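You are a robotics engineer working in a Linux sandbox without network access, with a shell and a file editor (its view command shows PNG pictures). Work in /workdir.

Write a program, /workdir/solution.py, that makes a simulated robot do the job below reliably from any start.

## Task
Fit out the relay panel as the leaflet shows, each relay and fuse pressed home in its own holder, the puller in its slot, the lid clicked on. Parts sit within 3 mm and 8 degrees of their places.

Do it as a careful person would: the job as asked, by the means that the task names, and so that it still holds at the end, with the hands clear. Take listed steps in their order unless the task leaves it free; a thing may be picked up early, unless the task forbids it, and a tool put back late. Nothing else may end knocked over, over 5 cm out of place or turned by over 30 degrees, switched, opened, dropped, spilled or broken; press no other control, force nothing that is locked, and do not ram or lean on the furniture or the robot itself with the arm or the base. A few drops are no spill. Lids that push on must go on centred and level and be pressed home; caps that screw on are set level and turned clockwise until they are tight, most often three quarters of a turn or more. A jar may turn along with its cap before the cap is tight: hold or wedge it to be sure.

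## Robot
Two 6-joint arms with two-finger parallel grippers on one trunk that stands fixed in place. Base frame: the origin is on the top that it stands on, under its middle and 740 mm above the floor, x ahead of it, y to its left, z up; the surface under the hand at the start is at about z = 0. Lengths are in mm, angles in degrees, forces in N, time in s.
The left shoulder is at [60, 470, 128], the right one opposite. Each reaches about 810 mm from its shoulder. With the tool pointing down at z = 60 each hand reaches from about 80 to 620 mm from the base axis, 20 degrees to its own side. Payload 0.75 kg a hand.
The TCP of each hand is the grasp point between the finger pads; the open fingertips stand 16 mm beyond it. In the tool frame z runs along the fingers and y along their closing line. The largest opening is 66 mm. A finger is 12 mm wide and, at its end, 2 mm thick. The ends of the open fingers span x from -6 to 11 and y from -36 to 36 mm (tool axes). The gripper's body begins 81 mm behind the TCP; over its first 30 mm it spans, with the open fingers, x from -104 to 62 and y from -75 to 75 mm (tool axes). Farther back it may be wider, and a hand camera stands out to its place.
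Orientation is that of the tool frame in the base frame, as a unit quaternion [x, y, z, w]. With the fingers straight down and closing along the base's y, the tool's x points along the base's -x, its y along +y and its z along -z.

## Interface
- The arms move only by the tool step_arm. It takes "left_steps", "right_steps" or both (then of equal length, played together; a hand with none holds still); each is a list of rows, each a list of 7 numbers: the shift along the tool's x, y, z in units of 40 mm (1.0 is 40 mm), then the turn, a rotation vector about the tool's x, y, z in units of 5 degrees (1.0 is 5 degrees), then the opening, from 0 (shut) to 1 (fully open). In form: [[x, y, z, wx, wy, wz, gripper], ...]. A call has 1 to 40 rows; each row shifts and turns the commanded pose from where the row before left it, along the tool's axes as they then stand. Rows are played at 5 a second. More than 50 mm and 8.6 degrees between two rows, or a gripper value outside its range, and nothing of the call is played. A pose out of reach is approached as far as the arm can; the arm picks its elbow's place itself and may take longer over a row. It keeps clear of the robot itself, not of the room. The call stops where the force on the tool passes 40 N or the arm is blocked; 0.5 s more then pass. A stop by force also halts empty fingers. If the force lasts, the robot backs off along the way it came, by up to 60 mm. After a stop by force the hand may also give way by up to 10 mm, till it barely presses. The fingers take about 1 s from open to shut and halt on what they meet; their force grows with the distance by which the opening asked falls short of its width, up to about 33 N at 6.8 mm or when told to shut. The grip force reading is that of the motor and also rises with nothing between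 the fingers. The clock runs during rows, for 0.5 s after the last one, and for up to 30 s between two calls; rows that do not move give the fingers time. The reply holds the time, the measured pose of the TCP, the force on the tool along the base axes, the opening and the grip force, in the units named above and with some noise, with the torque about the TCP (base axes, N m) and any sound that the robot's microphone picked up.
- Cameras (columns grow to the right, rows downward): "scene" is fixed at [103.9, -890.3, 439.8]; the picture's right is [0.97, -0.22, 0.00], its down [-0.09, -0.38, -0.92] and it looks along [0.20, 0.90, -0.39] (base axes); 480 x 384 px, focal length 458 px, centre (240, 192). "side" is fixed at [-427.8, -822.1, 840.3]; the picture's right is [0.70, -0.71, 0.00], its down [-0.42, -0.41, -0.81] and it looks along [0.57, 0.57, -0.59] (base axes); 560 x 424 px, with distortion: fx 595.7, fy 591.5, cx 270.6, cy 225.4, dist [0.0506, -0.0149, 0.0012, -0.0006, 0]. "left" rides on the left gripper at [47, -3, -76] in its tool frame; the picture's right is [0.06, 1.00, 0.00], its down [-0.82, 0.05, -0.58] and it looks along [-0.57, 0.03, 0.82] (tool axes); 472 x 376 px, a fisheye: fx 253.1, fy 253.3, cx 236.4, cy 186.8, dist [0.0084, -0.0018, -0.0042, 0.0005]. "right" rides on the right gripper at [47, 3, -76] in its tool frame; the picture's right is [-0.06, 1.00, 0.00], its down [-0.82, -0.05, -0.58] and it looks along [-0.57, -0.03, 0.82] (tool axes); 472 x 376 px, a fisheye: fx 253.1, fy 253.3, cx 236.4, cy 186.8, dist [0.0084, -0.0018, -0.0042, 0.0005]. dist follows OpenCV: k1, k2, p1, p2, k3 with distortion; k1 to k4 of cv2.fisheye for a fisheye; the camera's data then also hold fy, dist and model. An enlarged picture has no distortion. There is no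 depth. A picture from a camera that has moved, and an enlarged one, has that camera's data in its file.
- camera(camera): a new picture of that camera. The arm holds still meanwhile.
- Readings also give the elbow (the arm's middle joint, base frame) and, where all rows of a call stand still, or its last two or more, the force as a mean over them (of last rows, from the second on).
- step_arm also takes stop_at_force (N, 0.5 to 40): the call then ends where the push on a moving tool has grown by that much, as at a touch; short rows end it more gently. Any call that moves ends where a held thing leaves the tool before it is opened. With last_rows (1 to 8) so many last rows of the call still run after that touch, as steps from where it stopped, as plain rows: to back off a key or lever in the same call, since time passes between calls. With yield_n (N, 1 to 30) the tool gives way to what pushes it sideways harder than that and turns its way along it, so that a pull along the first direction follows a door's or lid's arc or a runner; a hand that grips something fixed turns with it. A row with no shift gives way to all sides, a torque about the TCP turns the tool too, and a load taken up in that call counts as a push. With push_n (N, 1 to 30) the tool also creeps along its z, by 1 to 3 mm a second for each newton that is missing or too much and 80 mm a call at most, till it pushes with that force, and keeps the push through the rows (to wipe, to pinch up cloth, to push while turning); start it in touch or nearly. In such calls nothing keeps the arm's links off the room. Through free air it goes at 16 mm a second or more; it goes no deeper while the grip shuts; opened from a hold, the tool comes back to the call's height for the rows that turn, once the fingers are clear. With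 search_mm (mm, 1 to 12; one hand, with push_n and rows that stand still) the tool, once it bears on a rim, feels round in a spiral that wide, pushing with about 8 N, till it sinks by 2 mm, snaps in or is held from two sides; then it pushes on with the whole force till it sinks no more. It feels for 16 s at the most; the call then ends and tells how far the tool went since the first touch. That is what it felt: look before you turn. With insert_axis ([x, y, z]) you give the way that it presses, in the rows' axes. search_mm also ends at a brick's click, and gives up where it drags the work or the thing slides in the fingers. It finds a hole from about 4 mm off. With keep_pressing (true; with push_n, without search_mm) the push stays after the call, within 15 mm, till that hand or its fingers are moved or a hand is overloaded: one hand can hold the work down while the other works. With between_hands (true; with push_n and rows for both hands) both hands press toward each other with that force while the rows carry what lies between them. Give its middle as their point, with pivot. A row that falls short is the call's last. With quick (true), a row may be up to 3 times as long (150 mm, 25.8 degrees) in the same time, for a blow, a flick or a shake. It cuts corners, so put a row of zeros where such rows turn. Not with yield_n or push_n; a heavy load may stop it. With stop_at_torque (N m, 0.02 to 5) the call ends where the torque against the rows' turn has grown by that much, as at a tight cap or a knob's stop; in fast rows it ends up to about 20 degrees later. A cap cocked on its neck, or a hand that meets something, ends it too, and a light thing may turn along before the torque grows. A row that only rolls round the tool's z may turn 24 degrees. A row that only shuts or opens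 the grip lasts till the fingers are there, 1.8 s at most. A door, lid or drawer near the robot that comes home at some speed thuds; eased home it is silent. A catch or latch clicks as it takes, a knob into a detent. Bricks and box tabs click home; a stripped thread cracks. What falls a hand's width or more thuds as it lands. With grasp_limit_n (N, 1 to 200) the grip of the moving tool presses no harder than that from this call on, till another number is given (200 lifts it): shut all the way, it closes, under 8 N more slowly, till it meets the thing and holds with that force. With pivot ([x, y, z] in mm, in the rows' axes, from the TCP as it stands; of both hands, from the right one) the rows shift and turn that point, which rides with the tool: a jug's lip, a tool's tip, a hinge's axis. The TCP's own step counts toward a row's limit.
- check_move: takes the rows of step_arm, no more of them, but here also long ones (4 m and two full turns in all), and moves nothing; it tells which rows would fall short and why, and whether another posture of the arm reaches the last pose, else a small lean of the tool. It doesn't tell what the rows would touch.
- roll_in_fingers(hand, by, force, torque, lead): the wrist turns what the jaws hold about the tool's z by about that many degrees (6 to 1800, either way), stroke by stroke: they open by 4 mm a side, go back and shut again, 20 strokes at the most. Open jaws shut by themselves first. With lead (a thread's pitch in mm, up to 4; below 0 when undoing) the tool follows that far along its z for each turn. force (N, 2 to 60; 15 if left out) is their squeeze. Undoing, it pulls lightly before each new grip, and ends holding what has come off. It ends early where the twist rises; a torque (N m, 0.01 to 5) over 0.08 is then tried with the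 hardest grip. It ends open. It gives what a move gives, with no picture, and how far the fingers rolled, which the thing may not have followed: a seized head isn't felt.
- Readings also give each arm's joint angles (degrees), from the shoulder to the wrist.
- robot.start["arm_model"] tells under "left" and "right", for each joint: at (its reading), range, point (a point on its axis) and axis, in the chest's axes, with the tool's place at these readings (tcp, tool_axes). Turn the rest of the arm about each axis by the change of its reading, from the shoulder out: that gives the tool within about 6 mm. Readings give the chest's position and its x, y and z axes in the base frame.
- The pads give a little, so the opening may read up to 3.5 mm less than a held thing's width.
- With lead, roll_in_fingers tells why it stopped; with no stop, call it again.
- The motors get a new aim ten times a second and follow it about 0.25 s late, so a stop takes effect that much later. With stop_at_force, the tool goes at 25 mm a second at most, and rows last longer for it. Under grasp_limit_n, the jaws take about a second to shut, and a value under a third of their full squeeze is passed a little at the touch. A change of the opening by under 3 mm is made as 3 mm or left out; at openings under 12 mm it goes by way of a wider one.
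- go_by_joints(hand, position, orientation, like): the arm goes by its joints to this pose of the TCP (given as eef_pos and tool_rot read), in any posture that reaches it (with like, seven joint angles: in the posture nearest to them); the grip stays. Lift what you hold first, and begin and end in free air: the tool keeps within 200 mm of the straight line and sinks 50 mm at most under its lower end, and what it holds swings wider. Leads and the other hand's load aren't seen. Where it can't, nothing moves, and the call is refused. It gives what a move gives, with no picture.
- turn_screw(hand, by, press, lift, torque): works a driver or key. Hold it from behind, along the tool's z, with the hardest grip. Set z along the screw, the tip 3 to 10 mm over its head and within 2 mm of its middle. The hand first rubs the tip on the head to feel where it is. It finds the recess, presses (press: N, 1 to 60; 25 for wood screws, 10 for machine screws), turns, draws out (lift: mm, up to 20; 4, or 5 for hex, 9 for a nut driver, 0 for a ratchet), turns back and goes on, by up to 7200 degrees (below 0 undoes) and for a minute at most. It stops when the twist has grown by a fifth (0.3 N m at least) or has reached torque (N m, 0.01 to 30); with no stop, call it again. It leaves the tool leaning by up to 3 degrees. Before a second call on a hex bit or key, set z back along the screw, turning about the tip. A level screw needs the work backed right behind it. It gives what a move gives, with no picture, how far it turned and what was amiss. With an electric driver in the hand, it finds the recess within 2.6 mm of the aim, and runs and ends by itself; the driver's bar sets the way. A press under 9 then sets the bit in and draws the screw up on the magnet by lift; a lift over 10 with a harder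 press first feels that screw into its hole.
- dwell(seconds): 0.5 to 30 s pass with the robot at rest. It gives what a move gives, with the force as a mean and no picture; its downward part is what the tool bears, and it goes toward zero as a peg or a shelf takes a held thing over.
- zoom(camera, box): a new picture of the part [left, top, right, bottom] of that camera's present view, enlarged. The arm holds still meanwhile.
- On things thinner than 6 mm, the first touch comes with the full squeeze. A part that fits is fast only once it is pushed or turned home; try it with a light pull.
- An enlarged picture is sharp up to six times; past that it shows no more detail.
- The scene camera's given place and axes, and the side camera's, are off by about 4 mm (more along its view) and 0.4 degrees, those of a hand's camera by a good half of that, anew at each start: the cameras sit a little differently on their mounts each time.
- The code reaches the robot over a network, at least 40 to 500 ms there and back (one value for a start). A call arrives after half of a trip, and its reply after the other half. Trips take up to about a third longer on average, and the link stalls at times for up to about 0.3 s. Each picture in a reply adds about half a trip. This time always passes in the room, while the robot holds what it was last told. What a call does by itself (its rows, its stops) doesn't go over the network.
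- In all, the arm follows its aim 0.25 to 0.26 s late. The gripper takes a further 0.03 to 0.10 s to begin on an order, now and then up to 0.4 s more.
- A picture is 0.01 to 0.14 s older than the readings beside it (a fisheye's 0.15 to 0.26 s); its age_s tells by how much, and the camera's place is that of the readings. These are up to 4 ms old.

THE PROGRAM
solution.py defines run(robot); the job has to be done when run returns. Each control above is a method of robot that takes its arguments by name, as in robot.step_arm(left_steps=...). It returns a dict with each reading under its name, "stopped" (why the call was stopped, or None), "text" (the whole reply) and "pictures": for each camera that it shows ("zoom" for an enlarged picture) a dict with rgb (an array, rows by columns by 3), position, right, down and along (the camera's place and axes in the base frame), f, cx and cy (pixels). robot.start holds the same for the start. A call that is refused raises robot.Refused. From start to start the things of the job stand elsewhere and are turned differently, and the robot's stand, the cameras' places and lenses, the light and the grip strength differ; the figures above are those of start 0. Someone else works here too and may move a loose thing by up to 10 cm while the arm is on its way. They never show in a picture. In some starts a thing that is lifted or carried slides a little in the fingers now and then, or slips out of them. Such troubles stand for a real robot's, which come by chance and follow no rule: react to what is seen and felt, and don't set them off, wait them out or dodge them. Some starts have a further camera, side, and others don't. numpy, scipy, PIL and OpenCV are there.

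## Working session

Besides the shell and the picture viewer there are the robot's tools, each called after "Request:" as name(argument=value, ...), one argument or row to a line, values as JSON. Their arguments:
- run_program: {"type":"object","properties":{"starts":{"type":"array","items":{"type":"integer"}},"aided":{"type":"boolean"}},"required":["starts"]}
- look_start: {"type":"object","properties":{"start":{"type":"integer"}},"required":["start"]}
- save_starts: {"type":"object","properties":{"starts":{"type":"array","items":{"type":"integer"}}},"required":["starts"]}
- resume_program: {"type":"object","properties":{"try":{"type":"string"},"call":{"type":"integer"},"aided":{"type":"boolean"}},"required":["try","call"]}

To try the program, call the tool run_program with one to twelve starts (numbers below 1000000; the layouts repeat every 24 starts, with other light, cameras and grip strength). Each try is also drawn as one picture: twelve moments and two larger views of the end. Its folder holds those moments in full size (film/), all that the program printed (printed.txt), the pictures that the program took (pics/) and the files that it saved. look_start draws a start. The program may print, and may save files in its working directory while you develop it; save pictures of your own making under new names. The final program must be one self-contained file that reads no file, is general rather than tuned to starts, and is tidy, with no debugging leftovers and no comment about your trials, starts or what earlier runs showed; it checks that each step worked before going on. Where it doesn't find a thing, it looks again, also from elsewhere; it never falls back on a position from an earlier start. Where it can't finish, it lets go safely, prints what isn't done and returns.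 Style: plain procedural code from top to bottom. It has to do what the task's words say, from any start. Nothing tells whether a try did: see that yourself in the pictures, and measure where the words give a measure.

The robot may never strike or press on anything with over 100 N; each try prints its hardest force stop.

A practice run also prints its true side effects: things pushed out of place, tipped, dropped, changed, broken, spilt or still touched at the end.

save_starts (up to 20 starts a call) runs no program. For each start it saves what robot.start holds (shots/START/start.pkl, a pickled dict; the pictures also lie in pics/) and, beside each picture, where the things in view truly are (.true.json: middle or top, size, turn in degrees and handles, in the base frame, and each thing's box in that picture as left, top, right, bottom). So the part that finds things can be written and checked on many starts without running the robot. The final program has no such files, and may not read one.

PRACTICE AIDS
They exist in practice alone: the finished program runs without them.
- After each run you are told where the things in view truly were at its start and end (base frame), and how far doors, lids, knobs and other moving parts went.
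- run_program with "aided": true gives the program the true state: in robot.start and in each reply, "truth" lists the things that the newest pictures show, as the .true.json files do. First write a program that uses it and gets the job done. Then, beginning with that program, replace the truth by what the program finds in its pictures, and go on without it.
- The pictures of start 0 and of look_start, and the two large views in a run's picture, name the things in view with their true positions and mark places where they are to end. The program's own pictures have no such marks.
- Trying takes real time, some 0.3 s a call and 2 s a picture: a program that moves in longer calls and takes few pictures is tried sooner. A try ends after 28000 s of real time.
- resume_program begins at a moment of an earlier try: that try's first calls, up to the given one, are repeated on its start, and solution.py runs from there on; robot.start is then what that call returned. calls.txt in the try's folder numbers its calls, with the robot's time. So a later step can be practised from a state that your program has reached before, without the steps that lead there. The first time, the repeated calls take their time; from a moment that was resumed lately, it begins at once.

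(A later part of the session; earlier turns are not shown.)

Request:
run_program(
  starts=[97,107,105,103,100,113,114,116,111,117,118,110],
)

```text
start 97: the program ran to its end; ended at 2426 s after 1741 calls; force stops 0; side effects: none; picture: runs/041_start97/film.png
truly, at the start (base frame, mm): fuse puller middle [277.0, 267.0, 22.0], turned -91.0 degrees; black relay middle [240.0, -76.0, 24.0], turned -146.0 degrees; yellow relay middle [235.0, -381.0, 14.0], turned -82.0 degrees; grey relay middle [360.0, -115.0, 14.0], turned 22.0 degrees; small brown relay middle [155.0, -21.0, 8.0], turned 31.0 degrees; small blue relay middle [456.0, 10.0, 8.0], turned 142.0 degrees; large blue fuse middle [76.0, -112.0, 4.0], turned 168.0 degrees; large orange fuse middle [163.0, 52.0, 4.0], turned -4.0 degrees; large red fuse middle [452.0, -153.0, 4.0], turned 159.0 degrees; large green fuse middle [387.0, -284.0, 4.0], turned 2.0 degrees; small orange fuse middle [132.0, 196.0, 3.0], turned -172.0 degrees; small red fuse middle [106.0, 263.0, 3.0], turned -56.0 degrees; small blue fuse middle [162.0, 133.0, 3.0], turned -150.0 degrees; small yellow fuse middle [227.0, 338.0, 3.0], turned 142.0 degrees; small red fuse middle [183.0, 259.0, 3.0], turned 59.0 degrees; small green fuse middle [395.0, 12.0, 3.0], turned -174.0 degrees
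truly, at the end (base frame, mm): fuse puller middle [291.0, -24.0, 38.0], turned -91.0 degrees; black relay middle [333.0, 154.0, 42.0], turned -90.0 degrees; yellow relay middle [333.0, 107.0, 42.0], turned -90.0 degrees; grey relay middle [333.0, 60.0, 42.0], turned -90.0 degrees; small brown relay middle [333.0, 19.0, 42.0], turned -180.0 degrees; small blue relay middle [333.0, -18.0, 42.0], turned 180.0 degrees; large blue fuse middle [291.0, 152.0, 38.0], turned 90.0 degrees; large orange fuse middle [291.0, 106.0, 38.0], turned -90.0 degrees; large red fuse middle [291.0, 60.0, 39.0], turned -90.0 degrees; large green fuse middle [291.0, 13.0, 39.0], turned 90.0 degrees; small orange fuse middle [256.0, 162.0, 37.0], turned 0.0 degrees; small red fuse middle [255.0, 70.0, 37.0], turned 0.0 degrees; small blue fuse middle [256.0, 116.0, 37.0], turned 0.0 degrees; small yellow fuse middle [255.0, 93.0, 37.0], turned 0.0 degrees; small red fuse middle [256.0, 139.0, 37.0], turned 0.0 degrees; small green fuse middle [256.0, 47.0, 37.0], turned 0.0 degrees
The panel is fitted out and closed.

start 107: the program ran to its end; ended at 2722 s after 1774 calls; force stops 0; side effects: none; picture: runs/041_start107/film.png
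truly, at the start (base frame, mm): fuse puller middle [253.0, 169.0, 22.0], turned -90.0 degrees; black relay middle [381.0, -495.0, 14.0], turned 7.0 degrees; yellow relay middle [393.0, -407.0, 14.0], turned -65.0 degrees; grey relay middle [412.0, -166.0, 14.0], turned -84.0 degrees; small brown relay middle [465.0, -438.0, 8.0], turned -114.0 degrees; small blue relay middle [173.0, -113.0, 8.0], turned -68.0 degrees; large blue fuse middle [163.0, -197.0, 4.0], turned -53.0 degrees; large orange fuse middle [169.0, -322.0, 4.0], turned -167.0 degrees; large red fuse middle [393.0, -242.0, 4.0], turned 2.0 degrees; large green fuse middle [188.0, -405.0, 4.0], turned -170.0 degrees; small orange fuse middle [426.0, -31.0, 3.0], turned -3.0 degrees; small red fuse middle [181.0, 46.0, 3.0], turned 58.0 degrees; small blue fuse middle [109.0, 279.0, 3.0], turned -70.0 degrees; small yellow fuse middle [389.0, 23.0, 3.0], turned 97.0 degrees; small red fuse middle [95.0, 120.0, 3.0], turned -80.0 degrees; small green fuse middle [251.0, 109.0, 9.0], turned -73.0 degrees
truly, at the end (base frame, mm): fuse puller middle [291.0, -124.0, 38.0], turned -90.0 degrees; black relay middle [333.0, 54.0, 42.0], turned -90.0 degrees; yellow relay middle [333.0, 7.0, 42.0], turned -90.0 degrees; grey relay middle [333.0, -40.0, 42.0], turned -90.0 degrees; small brown relay middle [333.0, -81.0, 42.0], turned -180.0 degrees; small blue relay middle [333.0, -118.0, 42.0], turned -180.0 degrees; large blue fuse middle [291.0, 52.0, 39.0], turned -90.0 degrees; large orange fuse middle [291.0, 6.0, 39.0], turned -90.0 degrees; large red fuse middle [291.0, -40.0, 39.0], turned -90.0 degrees; large green fuse middle [291.0, -86.0, 39.0], turned -90.0 degrees; small orange fuse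 middle [256.0, 62.0, 37.0], turned 0.0 degrees; small red fuse middle [256.0, 39.0, 37.0], turned 0.0 degrees; small blue fuse middle [255.0, -99.0, 37.0], turned 0.0 degrees; small yellow fuse middle [256.0, -7.0, 37.0], turned 0.0 degrees; small red fuse middle [256.0, -30.0, 37.0], turned 0.0 degrees; small green fuse middle [256.0, -53.0, 38.0], turned 0.0 degrees
The small orange fuse slipped from the fingers.
The small blue fuse slipped from the fingers.
The panel is fitted out and closed.

start 105: the program ran to its end; ended at 3146 s after 2053 calls; force stops 0; side effects: none; picture: runs/041_start105/film.png
truly, at the start (base frame, mm): fuse puller middle [253.0, 278.0, 22.0], turned -96.0 degrees; black relay middle [412.0, 139.0, 14.0], turned -109.0 degrees; yellow relay middle [136.0, -229.0, 14.0], turned -164.0 degrees; grey relay middle [415.0, -42.0, 14.0], turned -138.0 degrees; small brown relay middle [429.0, -249.0, 8.0], turned -57.0 degrees; small blue relay middle [343.0, -80.0, 13.0], turned -28.0 degrees; large blue fuse middle [517.0, -268.0, 4.0], turned 51.0 degrees; large orange fuse middle [166.0, -56.0, 4.0], turned 67.0 degrees; large red fuse middle [225.0, -72.0, 13.0], turned -155.0 degrees; large green fuse middle [351.0, -388.0, 4.0], turned -86.0 degrees; small orange fuse middle [190.0, 407.0, 3.0], turned -7.0 degrees; small red fuse middle [115.0, 141.0, 3.0], turned -66.0 degrees; small blue fuse middle [182.0, 17.0, 3.0], turned -1.0 degrees; small yellow fuse middle [152.0, 76.0, 3.0], turned -60.0 degrees; small red fuse middle [197.0, 95.0, 3.0], turned 60.0 degrees; small green fuse middle [85.0, 293.0, 3.0], turned 4.0 degrees
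truly, at the end (base frame, mm): fuse puller middle [291.0, -24.0, 38.0], turned 90.0 degrees; black relay middle [333.0, 154.0, 42.0], turned 90.0 degrees; yellow relay middle [333.0, 107.0, 42.0], turned -90.0 degrees; grey relay middle [333.0, 60.0, 42.0], turned -90.0 degrees; small brown relay middle [333.0, 19.0, 42.0], turned 180.0 degrees; small blue relay middle [333.0, -18.0, 42.0], turned -180.0 degrees; large blue fuse middle [291.0, 152.0, 38.0], turned -90.0 degrees; large orange fuse middle [291.0, 106.0, 39.0], turned -90.0 degrees; large red fuse middle [291.0, 60.0, 39.0], turned 90.0 degrees; large green fuse middle [291.0, 14.0, 39.0], turned -90.0 degrees; small orange fuse middle [256.0, 162.0, 37.0], turned 0.0 degrees; small red fuse middle [255.0, 139.0, 37.0], turned 0.0 degrees; small blue fuse middle [256.0, 116.0, 37.0], turned 0.0 degrees; small yellow fuse middle [429.0, 380.0, 39.0], turned -68.0 degrees; small red fuse middle [256.0, 70.0, 37.0], turned 0.0 degrees; small green fuse middle [256.0, 47.0, 37.0], turned 0.0 degrees
The small yellow fuse slipped from the fingers.
The small yellow fuse is left for now.
The small yellow fuse is left for now.
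The small yellow fuse is left for now.
Not done: small yellow fuse, lid

start 103: the program ran to its end; ended at 2564 s after 1824 calls; force stops 0; side effects: none; picture: runs/041_start103/film.png
truly, at the start (base frame, mm): fuse puller middle [229.0, 89.0, 22.0], turned -89.0 degrees; black relay middle [203.0, -8.0, 14.0], turned 134.0 degrees; yellow relay middle [395.0, -465.0, 14.0], turned 96.0 degrees; grey relay middle [433.0, -141.0, 14.0], turned -1.0 degrees; small brown relay middle [62.0, -311.0, 8.0], turned 72.0 degrees; small blue relay middle [142.0, -284.0, 8.0], turned -84.0 degrees; large blue fuse middle [299.0, -218.0, 10.0], turned -152.0 degrees; large orange fuse middle [100.0, -208.0, 4.0], turned -148.0 degrees; large red fuse middle [166.0, -213.0, 4.0], turned 22.0 degrees; large green fuse middle [200.0, -311.0, 4.0], turned -116.0 degrees; small orange fuse middle [369.0, 73.0, 3.0], turned -110.0 degrees; small red fuse middle [125.0, -20.0, 3.0], turned 141.0 degrees; small blue fuse middle [177.0, 240.0, 3.0], turned 92.0 degrees; small yellow fuse middle [294.0, 367.0, 3.0], turned 51.0 degrees; small red fuse middle [76.0, -4.0, 3.0], turned -165.0 degrees; small green fuse middle [434.0, -47.0, 3.0], turned -119.0 degrees
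truly, at the end (base frame, mm): fuse puller middle [291.0, -174.0, 38.0], turned -90.0 degrees; black relay middle [333.0, 4.0, 42.0], turned 90.0 degrees; yellow relay middle [333.0, -43.0, 42.0], turned -90.0 degrees; grey relay middle [333.0, -90.0, 42.0], turned -90.0 degrees; small brown relay middle [333.0, -131.0, 42.0], turned 180.0 degrees; small blue relay middle [333.0, -168.0, 42.0], turned 180.0 degrees; large blue fuse middle [291.0, 2.0, 39.0], turned -90.0 degrees; large orange fuse middle [291.0, -44.0, 39.0], turned -90.0 degrees; large red fuse middle [291.0, -90.0, 39.0], turned -90.0 degrees; large green fuse middle [291.0, -136.0, 39.0], turned -90.0 degrees; small orange fuse middle [256.0, 12.0, 37.0], turned 180.0 degrees; small red fuse middle [256.0, -11.0, 37.0], turned 0.0 degrees; small blue fuse middle [256.0, -34.0, 37.0], turned 0.0 degrees; small yellow fuse middle [256.0, -57.0, 37.0], turned 0.0 degrees; small red fuse middle [256.0, -80.0, 37.0], turned 180.0 degrees; small green fuse middle [255.0, -103.0, 37.0], turned 180.0 degrees
The small orange fuse slipped from the fingers.
The small red fuse slipped from the fingers.
The panel is fitted out and closed.

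start 100: the program ran to its end; ended at 2275 s after 1620 calls; force stops 0; side effects: none; picture: runs/041_start100/film.png
truly, at the start (base frame, mm): fuse puller middle [248.0, 170.0, 22.0], turned -90.0 degrees; black relay middle [411.0, -185.0, 14.0], turned -20.0 degrees; yellow relay middle [362.0, -402.0, 14.0], turned 92.0 degrees; grey relay middle [168.0, 21.0, 14.0], turned -138.0 degrees; small brown relay middle [121.0, -231.0, 8.0], turned 35.0 degrees; small blue relay middle [184.0, -39.0, 8.0], turned -85.0 degrees; large blue fuse middle [176.0, -338.0, 4.0], turned 75.0 degrees; large orange fuse middle [415.0, -254.0, 4.0], turned 2.0 degrees; large red fuse middle [198.0, -460.0, 4.0], turned 55.0 degrees; large green fuse middle [394.0, -129.0, 4.0], turned -24.0 degrees; small orange fuse middle [304.0, 394.0, 3.0], turned -41.0 degrees; small red fuse middle [72.0, 169.0, 3.0], turned 9.0 degrees; small blue fuse middle [352.0, 157.0, 3.0], turned -133.0 degrees; small yellow fuse middle [98.0, 236.0, 3.0], turned -10.0 degrees; small red fuse middle [336.0, 284.0, 3.0], turned -94.0 degrees; small green fuse middle [391.0, 84.0, 3.0], turned 126.0 degrees
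truly, at the end (base frame, mm): fuse puller middle [291.0, -124.0, 38.0], turned -90.0 degrees; black relay middle [333.0, 53.0, 42.0], turned -90.0 degrees; yellow relay middle [333.0, 6.0, 42.0], turned -90.0 degrees; grey relay middle [333.0, -40.0, 42.0], turned 90.0 degrees; small brown relay middle [333.0, -81.0, 42.0], turned -180.0 degrees; small blue relay middle [333.0, -118.0, 42.0], turned 180.0 degrees; large blue fuse middle [291.0, 52.0, 39.0], turned -90.0 degrees; large orange fuse middle [291.0, 6.0, 39.0], turned -90.0 degrees; large red fuse middle [291.0, -40.0, 39.0], turned -90.0 degrees; large green fuse middle [291.0, -86.0, 39.0], turned -90.0 degrees; small orange fuse middle [255.0, 62.0, 37.0], turned 0.0 degrees; small red fuse middle [256.0, 39.0, 37.0], turned 0.0 degrees; small blue fuse middle [256.0, -99.0, 38.0], turned 0.0 degrees; small yellow fuse middle [256.0, -7.0, 37.0], turned 0.0 degrees; small red fuse middle [256.0, -30.0, 38.0], turned 0.0 degrees; small green fuse middle [256.0, -53.0, 37.0], turned 0.0 degrees
The panel is fitted out and closed.

start 113: the program ran to its end; ended at 2774 s after 1867 calls; force stops 0; side effects: none; picture: runs/041_start113/film.png
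truly, at the start (base frame, mm): fuse puller middle [203.0, 219.0, 22.0], turned -90.0 degrees; black relay middle [308.0, -285.0, 14.0], turned -166.0 degrees; yellow relay middle [360.0, -231.0, 14.0], turned 23.0 degrees; grey relay middle [371.0, 14.0, 14.0], turned -85.0 degrees; small brown relay middle [142.0, -133.0, 8.0], turned -88.0 degrees; small blue relay middle [371.0, -102.0, 8.0], turned -88.0 degrees; large blue fuse middle [377.0, -397.0, 4.0], turned -57.0 degrees; large orange fuse middle [54.0, -197.0, 4.0], turned 106.0 degrees; large red fuse middle [161.0, -255.0, 4.0], turned 170.0 degrees; large green fuse middle [257.0, -116.0, 10.0], turned -43.0 degrees; small orange fuse middle [-8.0, 105.0, 3.0], turned 56.0 degrees; small red fuse middle [212.0, 162.0, 9.0], turned -143.0 degrees; small blue fuse middle [350.0, 335.0, 3.0], turned 99.0 degrees; small yellow fuse middle [41.0, 171.0, 3.0], turned 91.0 degrees; small red fuse middle [14.0, 276.0, 3.0], turned -86.0 degrees; small green fuse middle [114.0, 20.0, 3.0], turned -179.0 degrees
truly, at the end (base frame, mm): fuse puller middle [241.0, -74.0, 38.0], turned -90.0 degrees; black relay middle [283.0, 104.0, 42.0], turned -90.0 degrees; yellow relay middle [283.0, 57.0, 42.0], turned -90.0 degrees; grey relay middle [283.0, 10.0, 42.0], turned -90.0 degrees; small brown relay middle [283.0, -31.0, 42.0], turned -180.0 degrees; small blue relay middle [283.0, -68.0, 42.0], turned -180.0 degrees; large blue fuse middle [241.0, 102.0, 39.0], turned -90.0 degrees; large orange fuse middle [241.0, 56.0, 39.0], turned -90.0 degrees; large red fuse middle [241.0, 10.0, 39.0], turned -90.0 degrees; large green fuse middle [241.0, -36.0, 39.0], turned -90.0 degrees; small orange fuse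 middle [206.0, 112.0, 37.0], turned 0.0 degrees; small red fuse middle [206.0, 20.0, 37.0], turned 0.0 degrees; small blue fuse middle [206.0, 66.0, 37.0], turned 0.0 degrees; small yellow fuse middle [206.0, 43.0, 37.0], turned 0.0 degrees; small red fuse middle [206.0, 89.0, 37.0], turned 0.0 degrees; small green fuse middle [206.0, -3.0, 37.0], turned 180.0 degrees
The small green fuse slipped from the fingers.
The panel is fitted out and closed.

start 114: the program ran to its end; ended at 2742 s after 1869 calls; force stops 0; side effects: none; picture: runs/041_start114/film.png
truly, at the start (base frame, mm): fuse puller middle [251.0, 160.0, 22.0], turned -90.0 degrees; black relay middle [423.0, -175.0, 14.0], turned -116.0 degrees; yellow relay middle [31.0, -168.0, 14.0], turned -37.0 degrees; grey relay middle [453.0, -69.0, 14.0], turned -127.0 degrees; small brown relay middle [264.0, -449.0, 8.0], turned -128.0 degrees; small blue relay middle [248.0, -509.0, 8.0], turned 2.0 degrees; large blue fuse middle [311.0, -168.0, 10.0], turned 35.0 degrees; large orange fuse middle [361.0, -291.0, 4.0], turned 34.0 degrees; large red fuse middle [376.0, -442.0, 4.0], turned -3.0 degrees; large green fuse middle [205.0, -352.0, 4.0], turned 167.0 degrees; small orange fuse middle [439.0, -13.0, 3.0], turned 160.0 degrees; small red fuse middle [163.0, -35.0, 3.0], turned 33.0 degrees; small blue fuse middle [401.0, -122.0, 3.0], turned -153.0 degrees; small yellow fuse middle [64.0, 224.0, 3.0], turned -72.0 degrees; small red fuse middle [331.0, 295.0, 3.0], turned -56.0 degrees; small green fuse middle [198.0, 258.0, 3.0], turned 28.0 degrees
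truly, at the end (base frame, mm): fuse puller middle [291.0, -124.0, 38.0], turned -90.0 degrees; black relay middle [333.0, 54.0, 42.0], turned -90.0 degrees; yellow relay middle [333.0, 7.0, 42.0], turned -90.0 degrees; grey relay middle [333.0, -40.0, 42.0], turned -90.0 degrees; small brown relay middle [333.0, -81.0, 42.0], turned -180.0 degrees; small blue relay middle [333.0, -118.0, 42.0], turned -180.0 degrees; large blue fuse middle [291.0, 52.0, 38.0], turned -90.0 degrees; large orange fuse middle [291.0, 5.0, 39.0], turned -90.0 degrees; large red fuse middle [291.0, -40.0, 39.0], turned -90.0 degrees; large green fuse middle [291.0, -86.0, 38.0], turned -90.0 degrees; small orange fuse middle [256.0, 62.0, 37.0], turned 180.0 degrees; small red fuse middle [256.0, 39.0, 38.0], turned 180.0 degrees; small blue fuse middle [255.0, -99.0, 37.0], turned 180.0 degrees; small yellow fuse middle [256.0, -7.0, 37.0], turned 0.0 degrees; small red fuse middle [256.0, -30.0, 37.0], turned 0.0 degrees; small green fuse middle [256.0, -53.0, 37.0], turned 0.0 degrees
The panel is fitted out and closed.

start 116: the program ran to its end; ended at 2690 s after 1740 calls; force stops 0; side effects: none; picture: runs/041_start116/film.png
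truly, at the start (base frame, mm): fuse puller middle [253.0, 269.0, 22.0], turned -90.0 degrees; black relay middle [184.0, 66.0, 14.0], turned 165.0 degrees; yellow relay middle [360.0, -170.0, 14.0], turned 149.0 degrees; grey relay middle [410.0, 75.0, 14.0], turned 104.0 degrees; small brown relay middle [320.0, -312.0, 8.0], turned 149.0 degrees; small blue relay middle [84.0, -193.0, 8.0], turned 21.0 degrees; large blue fuse middle [378.0, -50.0, 8.0], turned -50.0 degrees; large orange fuse middle [270.0, 212.0, 10.0], turned -96.0 degrees; large red fuse middle [408.0, -308.0, 4.0], turned 89.0 degrees; large green fuse middle [181.0, -106.0, 4.0], turned 168.0 degrees; small orange fuse middle [163.0, 377.0, 3.0], turned -120.0 degrees; small red fuse middle [327.0, 208.0, 9.0], turned -49.0 degrees; small blue fuse middle [123.0, -24.0, 3.0], turned -169.0 degrees; small yellow fuse middle [209.0, 168.0, 3.0], turned -175.0 degrees; small red fuse middle [379.0, 259.0, 3.0], turned 108.0 degrees; small green fuse middle [198.0, 427.0, 3.0], turned 61.0 degrees
truly, at the end (base frame, mm): fuse puller middle [291.0, -24.0, 38.0], turned -90.0 degrees; black relay middle [333.0, 154.0, 42.0], turned 90.0 degrees; yellow relay middle [333.0, 107.0, 42.0], turned -90.0 degrees; grey relay middle [333.0, 60.0, 42.0], turned 90.0 degrees; small brown relay middle [333.0, 19.0, 42.0], turned 180.0 degrees; small blue relay middle [333.0, -18.0, 42.0], turned -180.0 degrees; large blue fuse middle [291.0, 152.0, 39.0], turned -90.0 degrees; large orange fuse middle [291.0, 106.0, 39.0], turned -90.0 degrees; large red fuse middle [291.0, 60.0, 39.0], turned -90.0 degrees; large green fuse middle [291.0, 14.0, 39.0], turned -90.0 degrees; small orange fuse middle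 [256.0, 162.0, 37.0], turned 0.0 degrees; small red fuse middle [256.0, 70.0, 37.0], turned 0.0 degrees; small blue fuse middle [256.0, 116.0, 38.0], turned 180.0 degrees; small yellow fuse middle [256.0, 93.0, 37.0], turned 0.0 degrees; small red fuse middle [256.0, 139.0, 37.0], turned 0.0 degrees; small green fuse middle [256.0, 47.0, 37.0], turned 0.0 degrees
The panel is fitted out and closed.

start 111: the program ran to its end; ended at 2361 s after 1726 calls; force stops 0; side effects: none; picture: runs/041_start111/film.png
truly, at the start (base frame, mm): fuse puller middle [123.0, 134.0, 22.0], turned -121.0 degrees; black relay middle [102.0, -114.0, 14.0], turned 20.0 degrees; yellow relay middle [457.0, -181.0, 14.0], turned 69.0 degrees; grey relay middle [458.0, -2.0, 14.0], turned 161.0 degrees; small brown relay middle [314.0, -490.0, 8.0], turned 131.0 degrees; small blue relay middle [418.0, -447.0, 8.0], turned 44.0 degrees; large blue fuse middle [190.0, -287.0, 4.0], turned -116.0 degrees; large orange fuse middle [370.0, -388.0, 4.0], turned -137.0 degrees; large red fuse middle [357.0, -217.0, 4.0], turned 102.0 degrees; large green fuse middle [406.0, -310.0, 4.0], turned 124.0 degrees; small orange fuse middle [630.0, 115.0, 3.0], turned -166.0 degrees; small red fuse middle [312.0, 362.0, 3.0], turned 45.0 degrees; small blue fuse middle [346.0, -173.0, 10.0], turned 109.0 degrees; small yellow fuse middle [381.0, -29.0, 5.0], turned -168.0 degrees; small red fuse middle [168.0, -26.0, 3.0], turned -70.0 degrees; small green fuse middle [180.0, -144.0, 3.0], turned 11.0 degrees
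truly, at the end (base frame, mm): fuse puller middle [291.0, -124.0, 38.0], turned -90.0 degrees; black relay middle [333.0, 54.0, 42.0], turned -90.0 degrees; yellow relay middle [333.0, 7.0, 42.0], turned -90.0 degrees; grey relay middle [333.0, -40.0, 42.0], turned 90.0 degrees; small brown relay middle [333.0, -81.0, 42.0], turned -180.0 degrees; small blue relay middle [333.0, -118.0, 42.0], turned -180.0 degrees; large blue fuse middle [291.0, 52.0, 39.0], turned -90.0 degrees; large orange fuse middle [291.0, 6.0, 38.0], turned 90.0 degrees; large red fuse middle [291.0, -40.0, 39.0], turned -90.0 degrees; large green fuse middle [291.0, -86.0, 39.0], turned -90.0 degrees; small orange fuse middle [256.0, 62.0, 37.0], turned 0.0 degrees; small red fuse middle [256.0, 39.0, 37.0], turned 0.0 degrees; small blue fuse middle [256.0, -99.0, 37.0], turned 180.0 degrees; small yellow fuse middle [256.0, -7.0, 38.0], turned 180.0 degrees; small red fuse middle [256.0, -30.0, 37.0], turned -180.0 degrees; small green fuse middle [256.0, -53.0, 37.0], turned 180.0 degrees
The panel is fitted out and closed.

start 117: the program ran to its end; ended at 2710 s after 1935 calls; force stops 0; side effects: none; picture: runs/041_start117/film.png
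truly, at the start (base frame, mm): fuse puller middle [252.0, 286.0, 22.0], turned -90.0 degrees; black relay middle [204.0, 45.0, 14.0], turned 70.0 degrees; yellow relay middle [423.0, -169.0, 14.0], turned -56.0 degrees; grey relay middle [106.0, 71.0, 14.0], turned -103.0 degrees; small brown relay middle [142.0, 8.0, 8.0], turned 68.0 degrees; small blue relay middle [427.0, 10.0, 8.0], turned 1.0 degrees; large blue fuse middle [423.0, -56.0, 4.0], turned -13.0 degrees; large orange fuse middle [391.0, -352.0, 4.0], turned 102.0 degrees; large red fuse middle [140.0, -343.0, 4.0], turned 127.0 degrees; large green fuse middle [133.0, -143.0, 4.0], turned -135.0 degrees; small orange fuse middle [342.0, 370.0, 3.0], turned 143.0 degrees; small red fuse middle [359.0, 306.0, 3.0], turned 75.0 degrees; small blue fuse middle [373.0, 218.0, 6.0], turned 37.0 degrees; small yellow fuse middle [101.0, 140.0, 3.0], turned -133.0 degrees; small red fuse middle [374.0, 43.0, 5.0], turned 90.0 degrees; small green fuse middle [174.0, 324.0, 3.0], turned -104.0 degrees
truly, at the end (base frame, mm): fuse puller middle [291.0, -24.0, 38.0], turned -90.0 degrees; black relay middle [333.0, 154.0, 42.0], turned -90.0 degrees; yellow relay middle [333.0, 107.0, 42.0], turned -90.0 degrees; grey relay middle [333.0, 60.0, 42.0], turned 90.0 degrees; small brown relay middle [333.0, 19.0, 42.0], turned 180.0 degrees; small blue relay middle [333.0, -18.0, 42.0], turned 180.0 degrees; large blue fuse middle [291.0, 152.0, 39.0], turned 90.0 degrees; large orange fuse middle [291.0, 106.0, 39.0], turned -90.0 degrees; large red fuse middle [291.0, 60.0, 39.0], turned -90.0 degrees; large green fuse middle [291.0, 14.0, 39.0], turned -90.0 degrees; small orange fuse middle [256.0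, 162.0, 37.0], turned 0.0 degrees; small red fuse middle [256.0, 70.0, 37.0], turned 0.0 degrees; small blue fuse middle [256.0, 1.0, 38.0], turned 0.0 degrees; small yellow fuse middle [256.0, 93.0, 37.0], turned 180.0 degrees; small red fuse middle [256.0, 139.0, 37.0], turned 0.0 degrees; small green fuse middle [256.0, 47.0, 37.0], turned 0.0 degrees
The panel is fitted out and closed.

start 118: the program ran to its end; ended at 2339 s after 1843 calls; force stops 0; side effects: none; picture: runs/041_start118/film.png
truly, at the start (base frame, mm): fuse puller middle [248.0, 228.0, 22.0], turned -79.0 degrees; black relay middle [352.0, -464.0, 14.0], turned 134.0 degrees; yellow relay middle [382.0, -151.0, 14.0], turned -112.0 degrees; grey relay middle [364.0, -254.0, 14.0], turned 146.0 degrees; small brown relay middle [423.0, -214.0, 8.0], turned -10.0 degrees; small blue relay middle [142.0, -319.0, 8.0], turned 82.0 degrees; large blue fuse middle [115.0, -81.0, 4.0], turned 18.0 degrees; large orange fuse middle [211.0, -26.0, 8.0], turned -170.0 degrees; large red fuse middle [121.0, -222.0, 4.0], turned 146.0 degrees; large green fuse middle [414.0, 24.0, 4.0], turned 90.0 degrees; small orange fuse middle [398.0, 195.0, 3.0], turned -77.0 degrees; small red fuse middle [328.0, 160.0, 9.0], turned -76.0 degrees; small blue fuse middle [285.0, 174.0, 6.0], turned 98.0 degrees; small yellow fuse middle [214.0, 137.0, 5.0], turned -99.0 degrees; small red fuse middle [497.0, 236.0, 3.0], turned 2.0 degrees; small green fuse middle [356.0, 246.0, 3.0], turned 19.0 degrees
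truly, at the end (base frame, mm): fuse puller middle [291.0, -74.0, 38.0], turned 90.0 degrees; black relay middle [333.0, 104.0, 42.0], turned -90.0 degrees; yellow relay middle [333.0, 56.0, 42.0], turned -90.0 degrees; grey relay middle [333.0, 10.0, 42.0], turned -90.0 degrees; small brown relay middle [333.0, -31.0, 42.0], turned -180.0 degrees; small blue relay middle [333.0, -68.0, 42.0], turned 180.0 degrees; large blue fuse middle [291.0, 102.0, 39.0], turned -90.0 degrees; large orange fuse middle [291.0, 56.0, 39.0], turned -90.0 degrees; large red fuse middle [291.0, 10.0, 38.0], turned 90.0 degrees; large green fuse middle [291.0, -37.0, 39.0], turned -90.0 degrees; small orange fuse middle [256.0, 112.0, 37.0], turned 0.0 degrees; small red fuse middle [256.0, 20.0, 38.0], turned 0.0 degrees; small blue fuse middle [256.0, -49.0, 37.0], turned 0.0 degrees; small yellow fuse middle [256.0, 43.0, 37.0], turned 0.0 degrees; small red fuse middle [256.0, 89.0, 37.0], turned 0.0 degrees; small green fuse middle [256.0, -3.0, 37.0], turned 0.0 degrees
The panel is fitted out and closed.

start 110: the program ran to its end; ended at 2643 s after 1729 calls; force stops 0; side effects: none; picture: runs/041_start110/film.png
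truly, at the start (base frame, mm): fuse puller middle [253.0, 169.0, 22.0], turned -90.0 degrees; black relay middle [358.0, -379.0, 14.0], turned 0.0 degrees; yellow relay middle [240.0, -497.0, 14.0], turned 161.0 degrees; grey relay middle [399.0, -318.0, 14.0], turned 80.0 degrees; small brown relay middle [426.0, -260.0, 8.0], turned -63.0 degrees; small blue relay middle [105.0, -158.0, 8.0], turned -65.0 degrees; large blue fuse middle [381.0, -450.0, 4.0], turned -63.0 degrees; large orange fuse middle [405.0, -47.0, 4.0], turned 13.0 degrees; large red fuse middle [413.0, -172.0, 4.0], turned -116.0 degrees; large green fuse middle [137.0, -51.0, 4.0], turned -159.0 degrees; small orange fuse middle [378.0, 302.0, 3.0], turned -21.0 degrees; small red fuse middle [102.0, 300.0, 3.0], turned 162.0 degrees; small blue fuse middle [180.0, 176.0, 3.0], turned 75.0 degrees; small yellow fuse middle [61.0, 231.0, 3.0], turned -17.0 degrees; small red fuse middle [177.0, -121.0, 3.0], turned -66.0 degrees; small green fuse middle [429.0, 37.0, 3.0], turned -156.0 degrees
truly, at the end (base frame, mm): fuse puller middle [291.0, -124.0, 38.0], turned -90.0 degrees; black relay middle [333.0, 54.0, 42.0], turned -90.0 degrees; yellow relay middle [333.0, 7.0, 42.0], turned -90.0 degrees; grey relay middle [333.0, -40.0, 42.0], turned -90.0 degrees; small brown relay middle [333.0, -81.0, 42.0], turned 180.0 degrees; small blue relay middle [333.0, -118.0, 42.0], turned 180.0 degrees; large blue fuse middle [291.0, 52.0, 39.0], turned -90.0 degrees; large orange fuse middle [291.0, 5.0, 39.0], turned -90.0 degrees; large red fuse middle [291.0, -40.0, 38.0], turned -90.0 degrees; large green fuse middle [291.0, -86.0, 39.0], turned -90.0 degrees; small orange fuse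 middle [256.0, 62.0, 37.0], turned 0.0 degrees; small red fuse middle [256.0, -30.0, 37.0], turned 0.0 degrees; small blue fuse middle [256.0, 16.0, 37.0], turned 0.0 degrees; small yellow fuse middle [256.0, -7.0, 37.0], turned 0.0 degrees; small red fuse middle [256.0, 39.0, 37.0], turned 180.0 degrees; small green fuse middle [256.0, -53.0, 37.0], turned 0.0 degrees
The panel is fitted out and closed.
```

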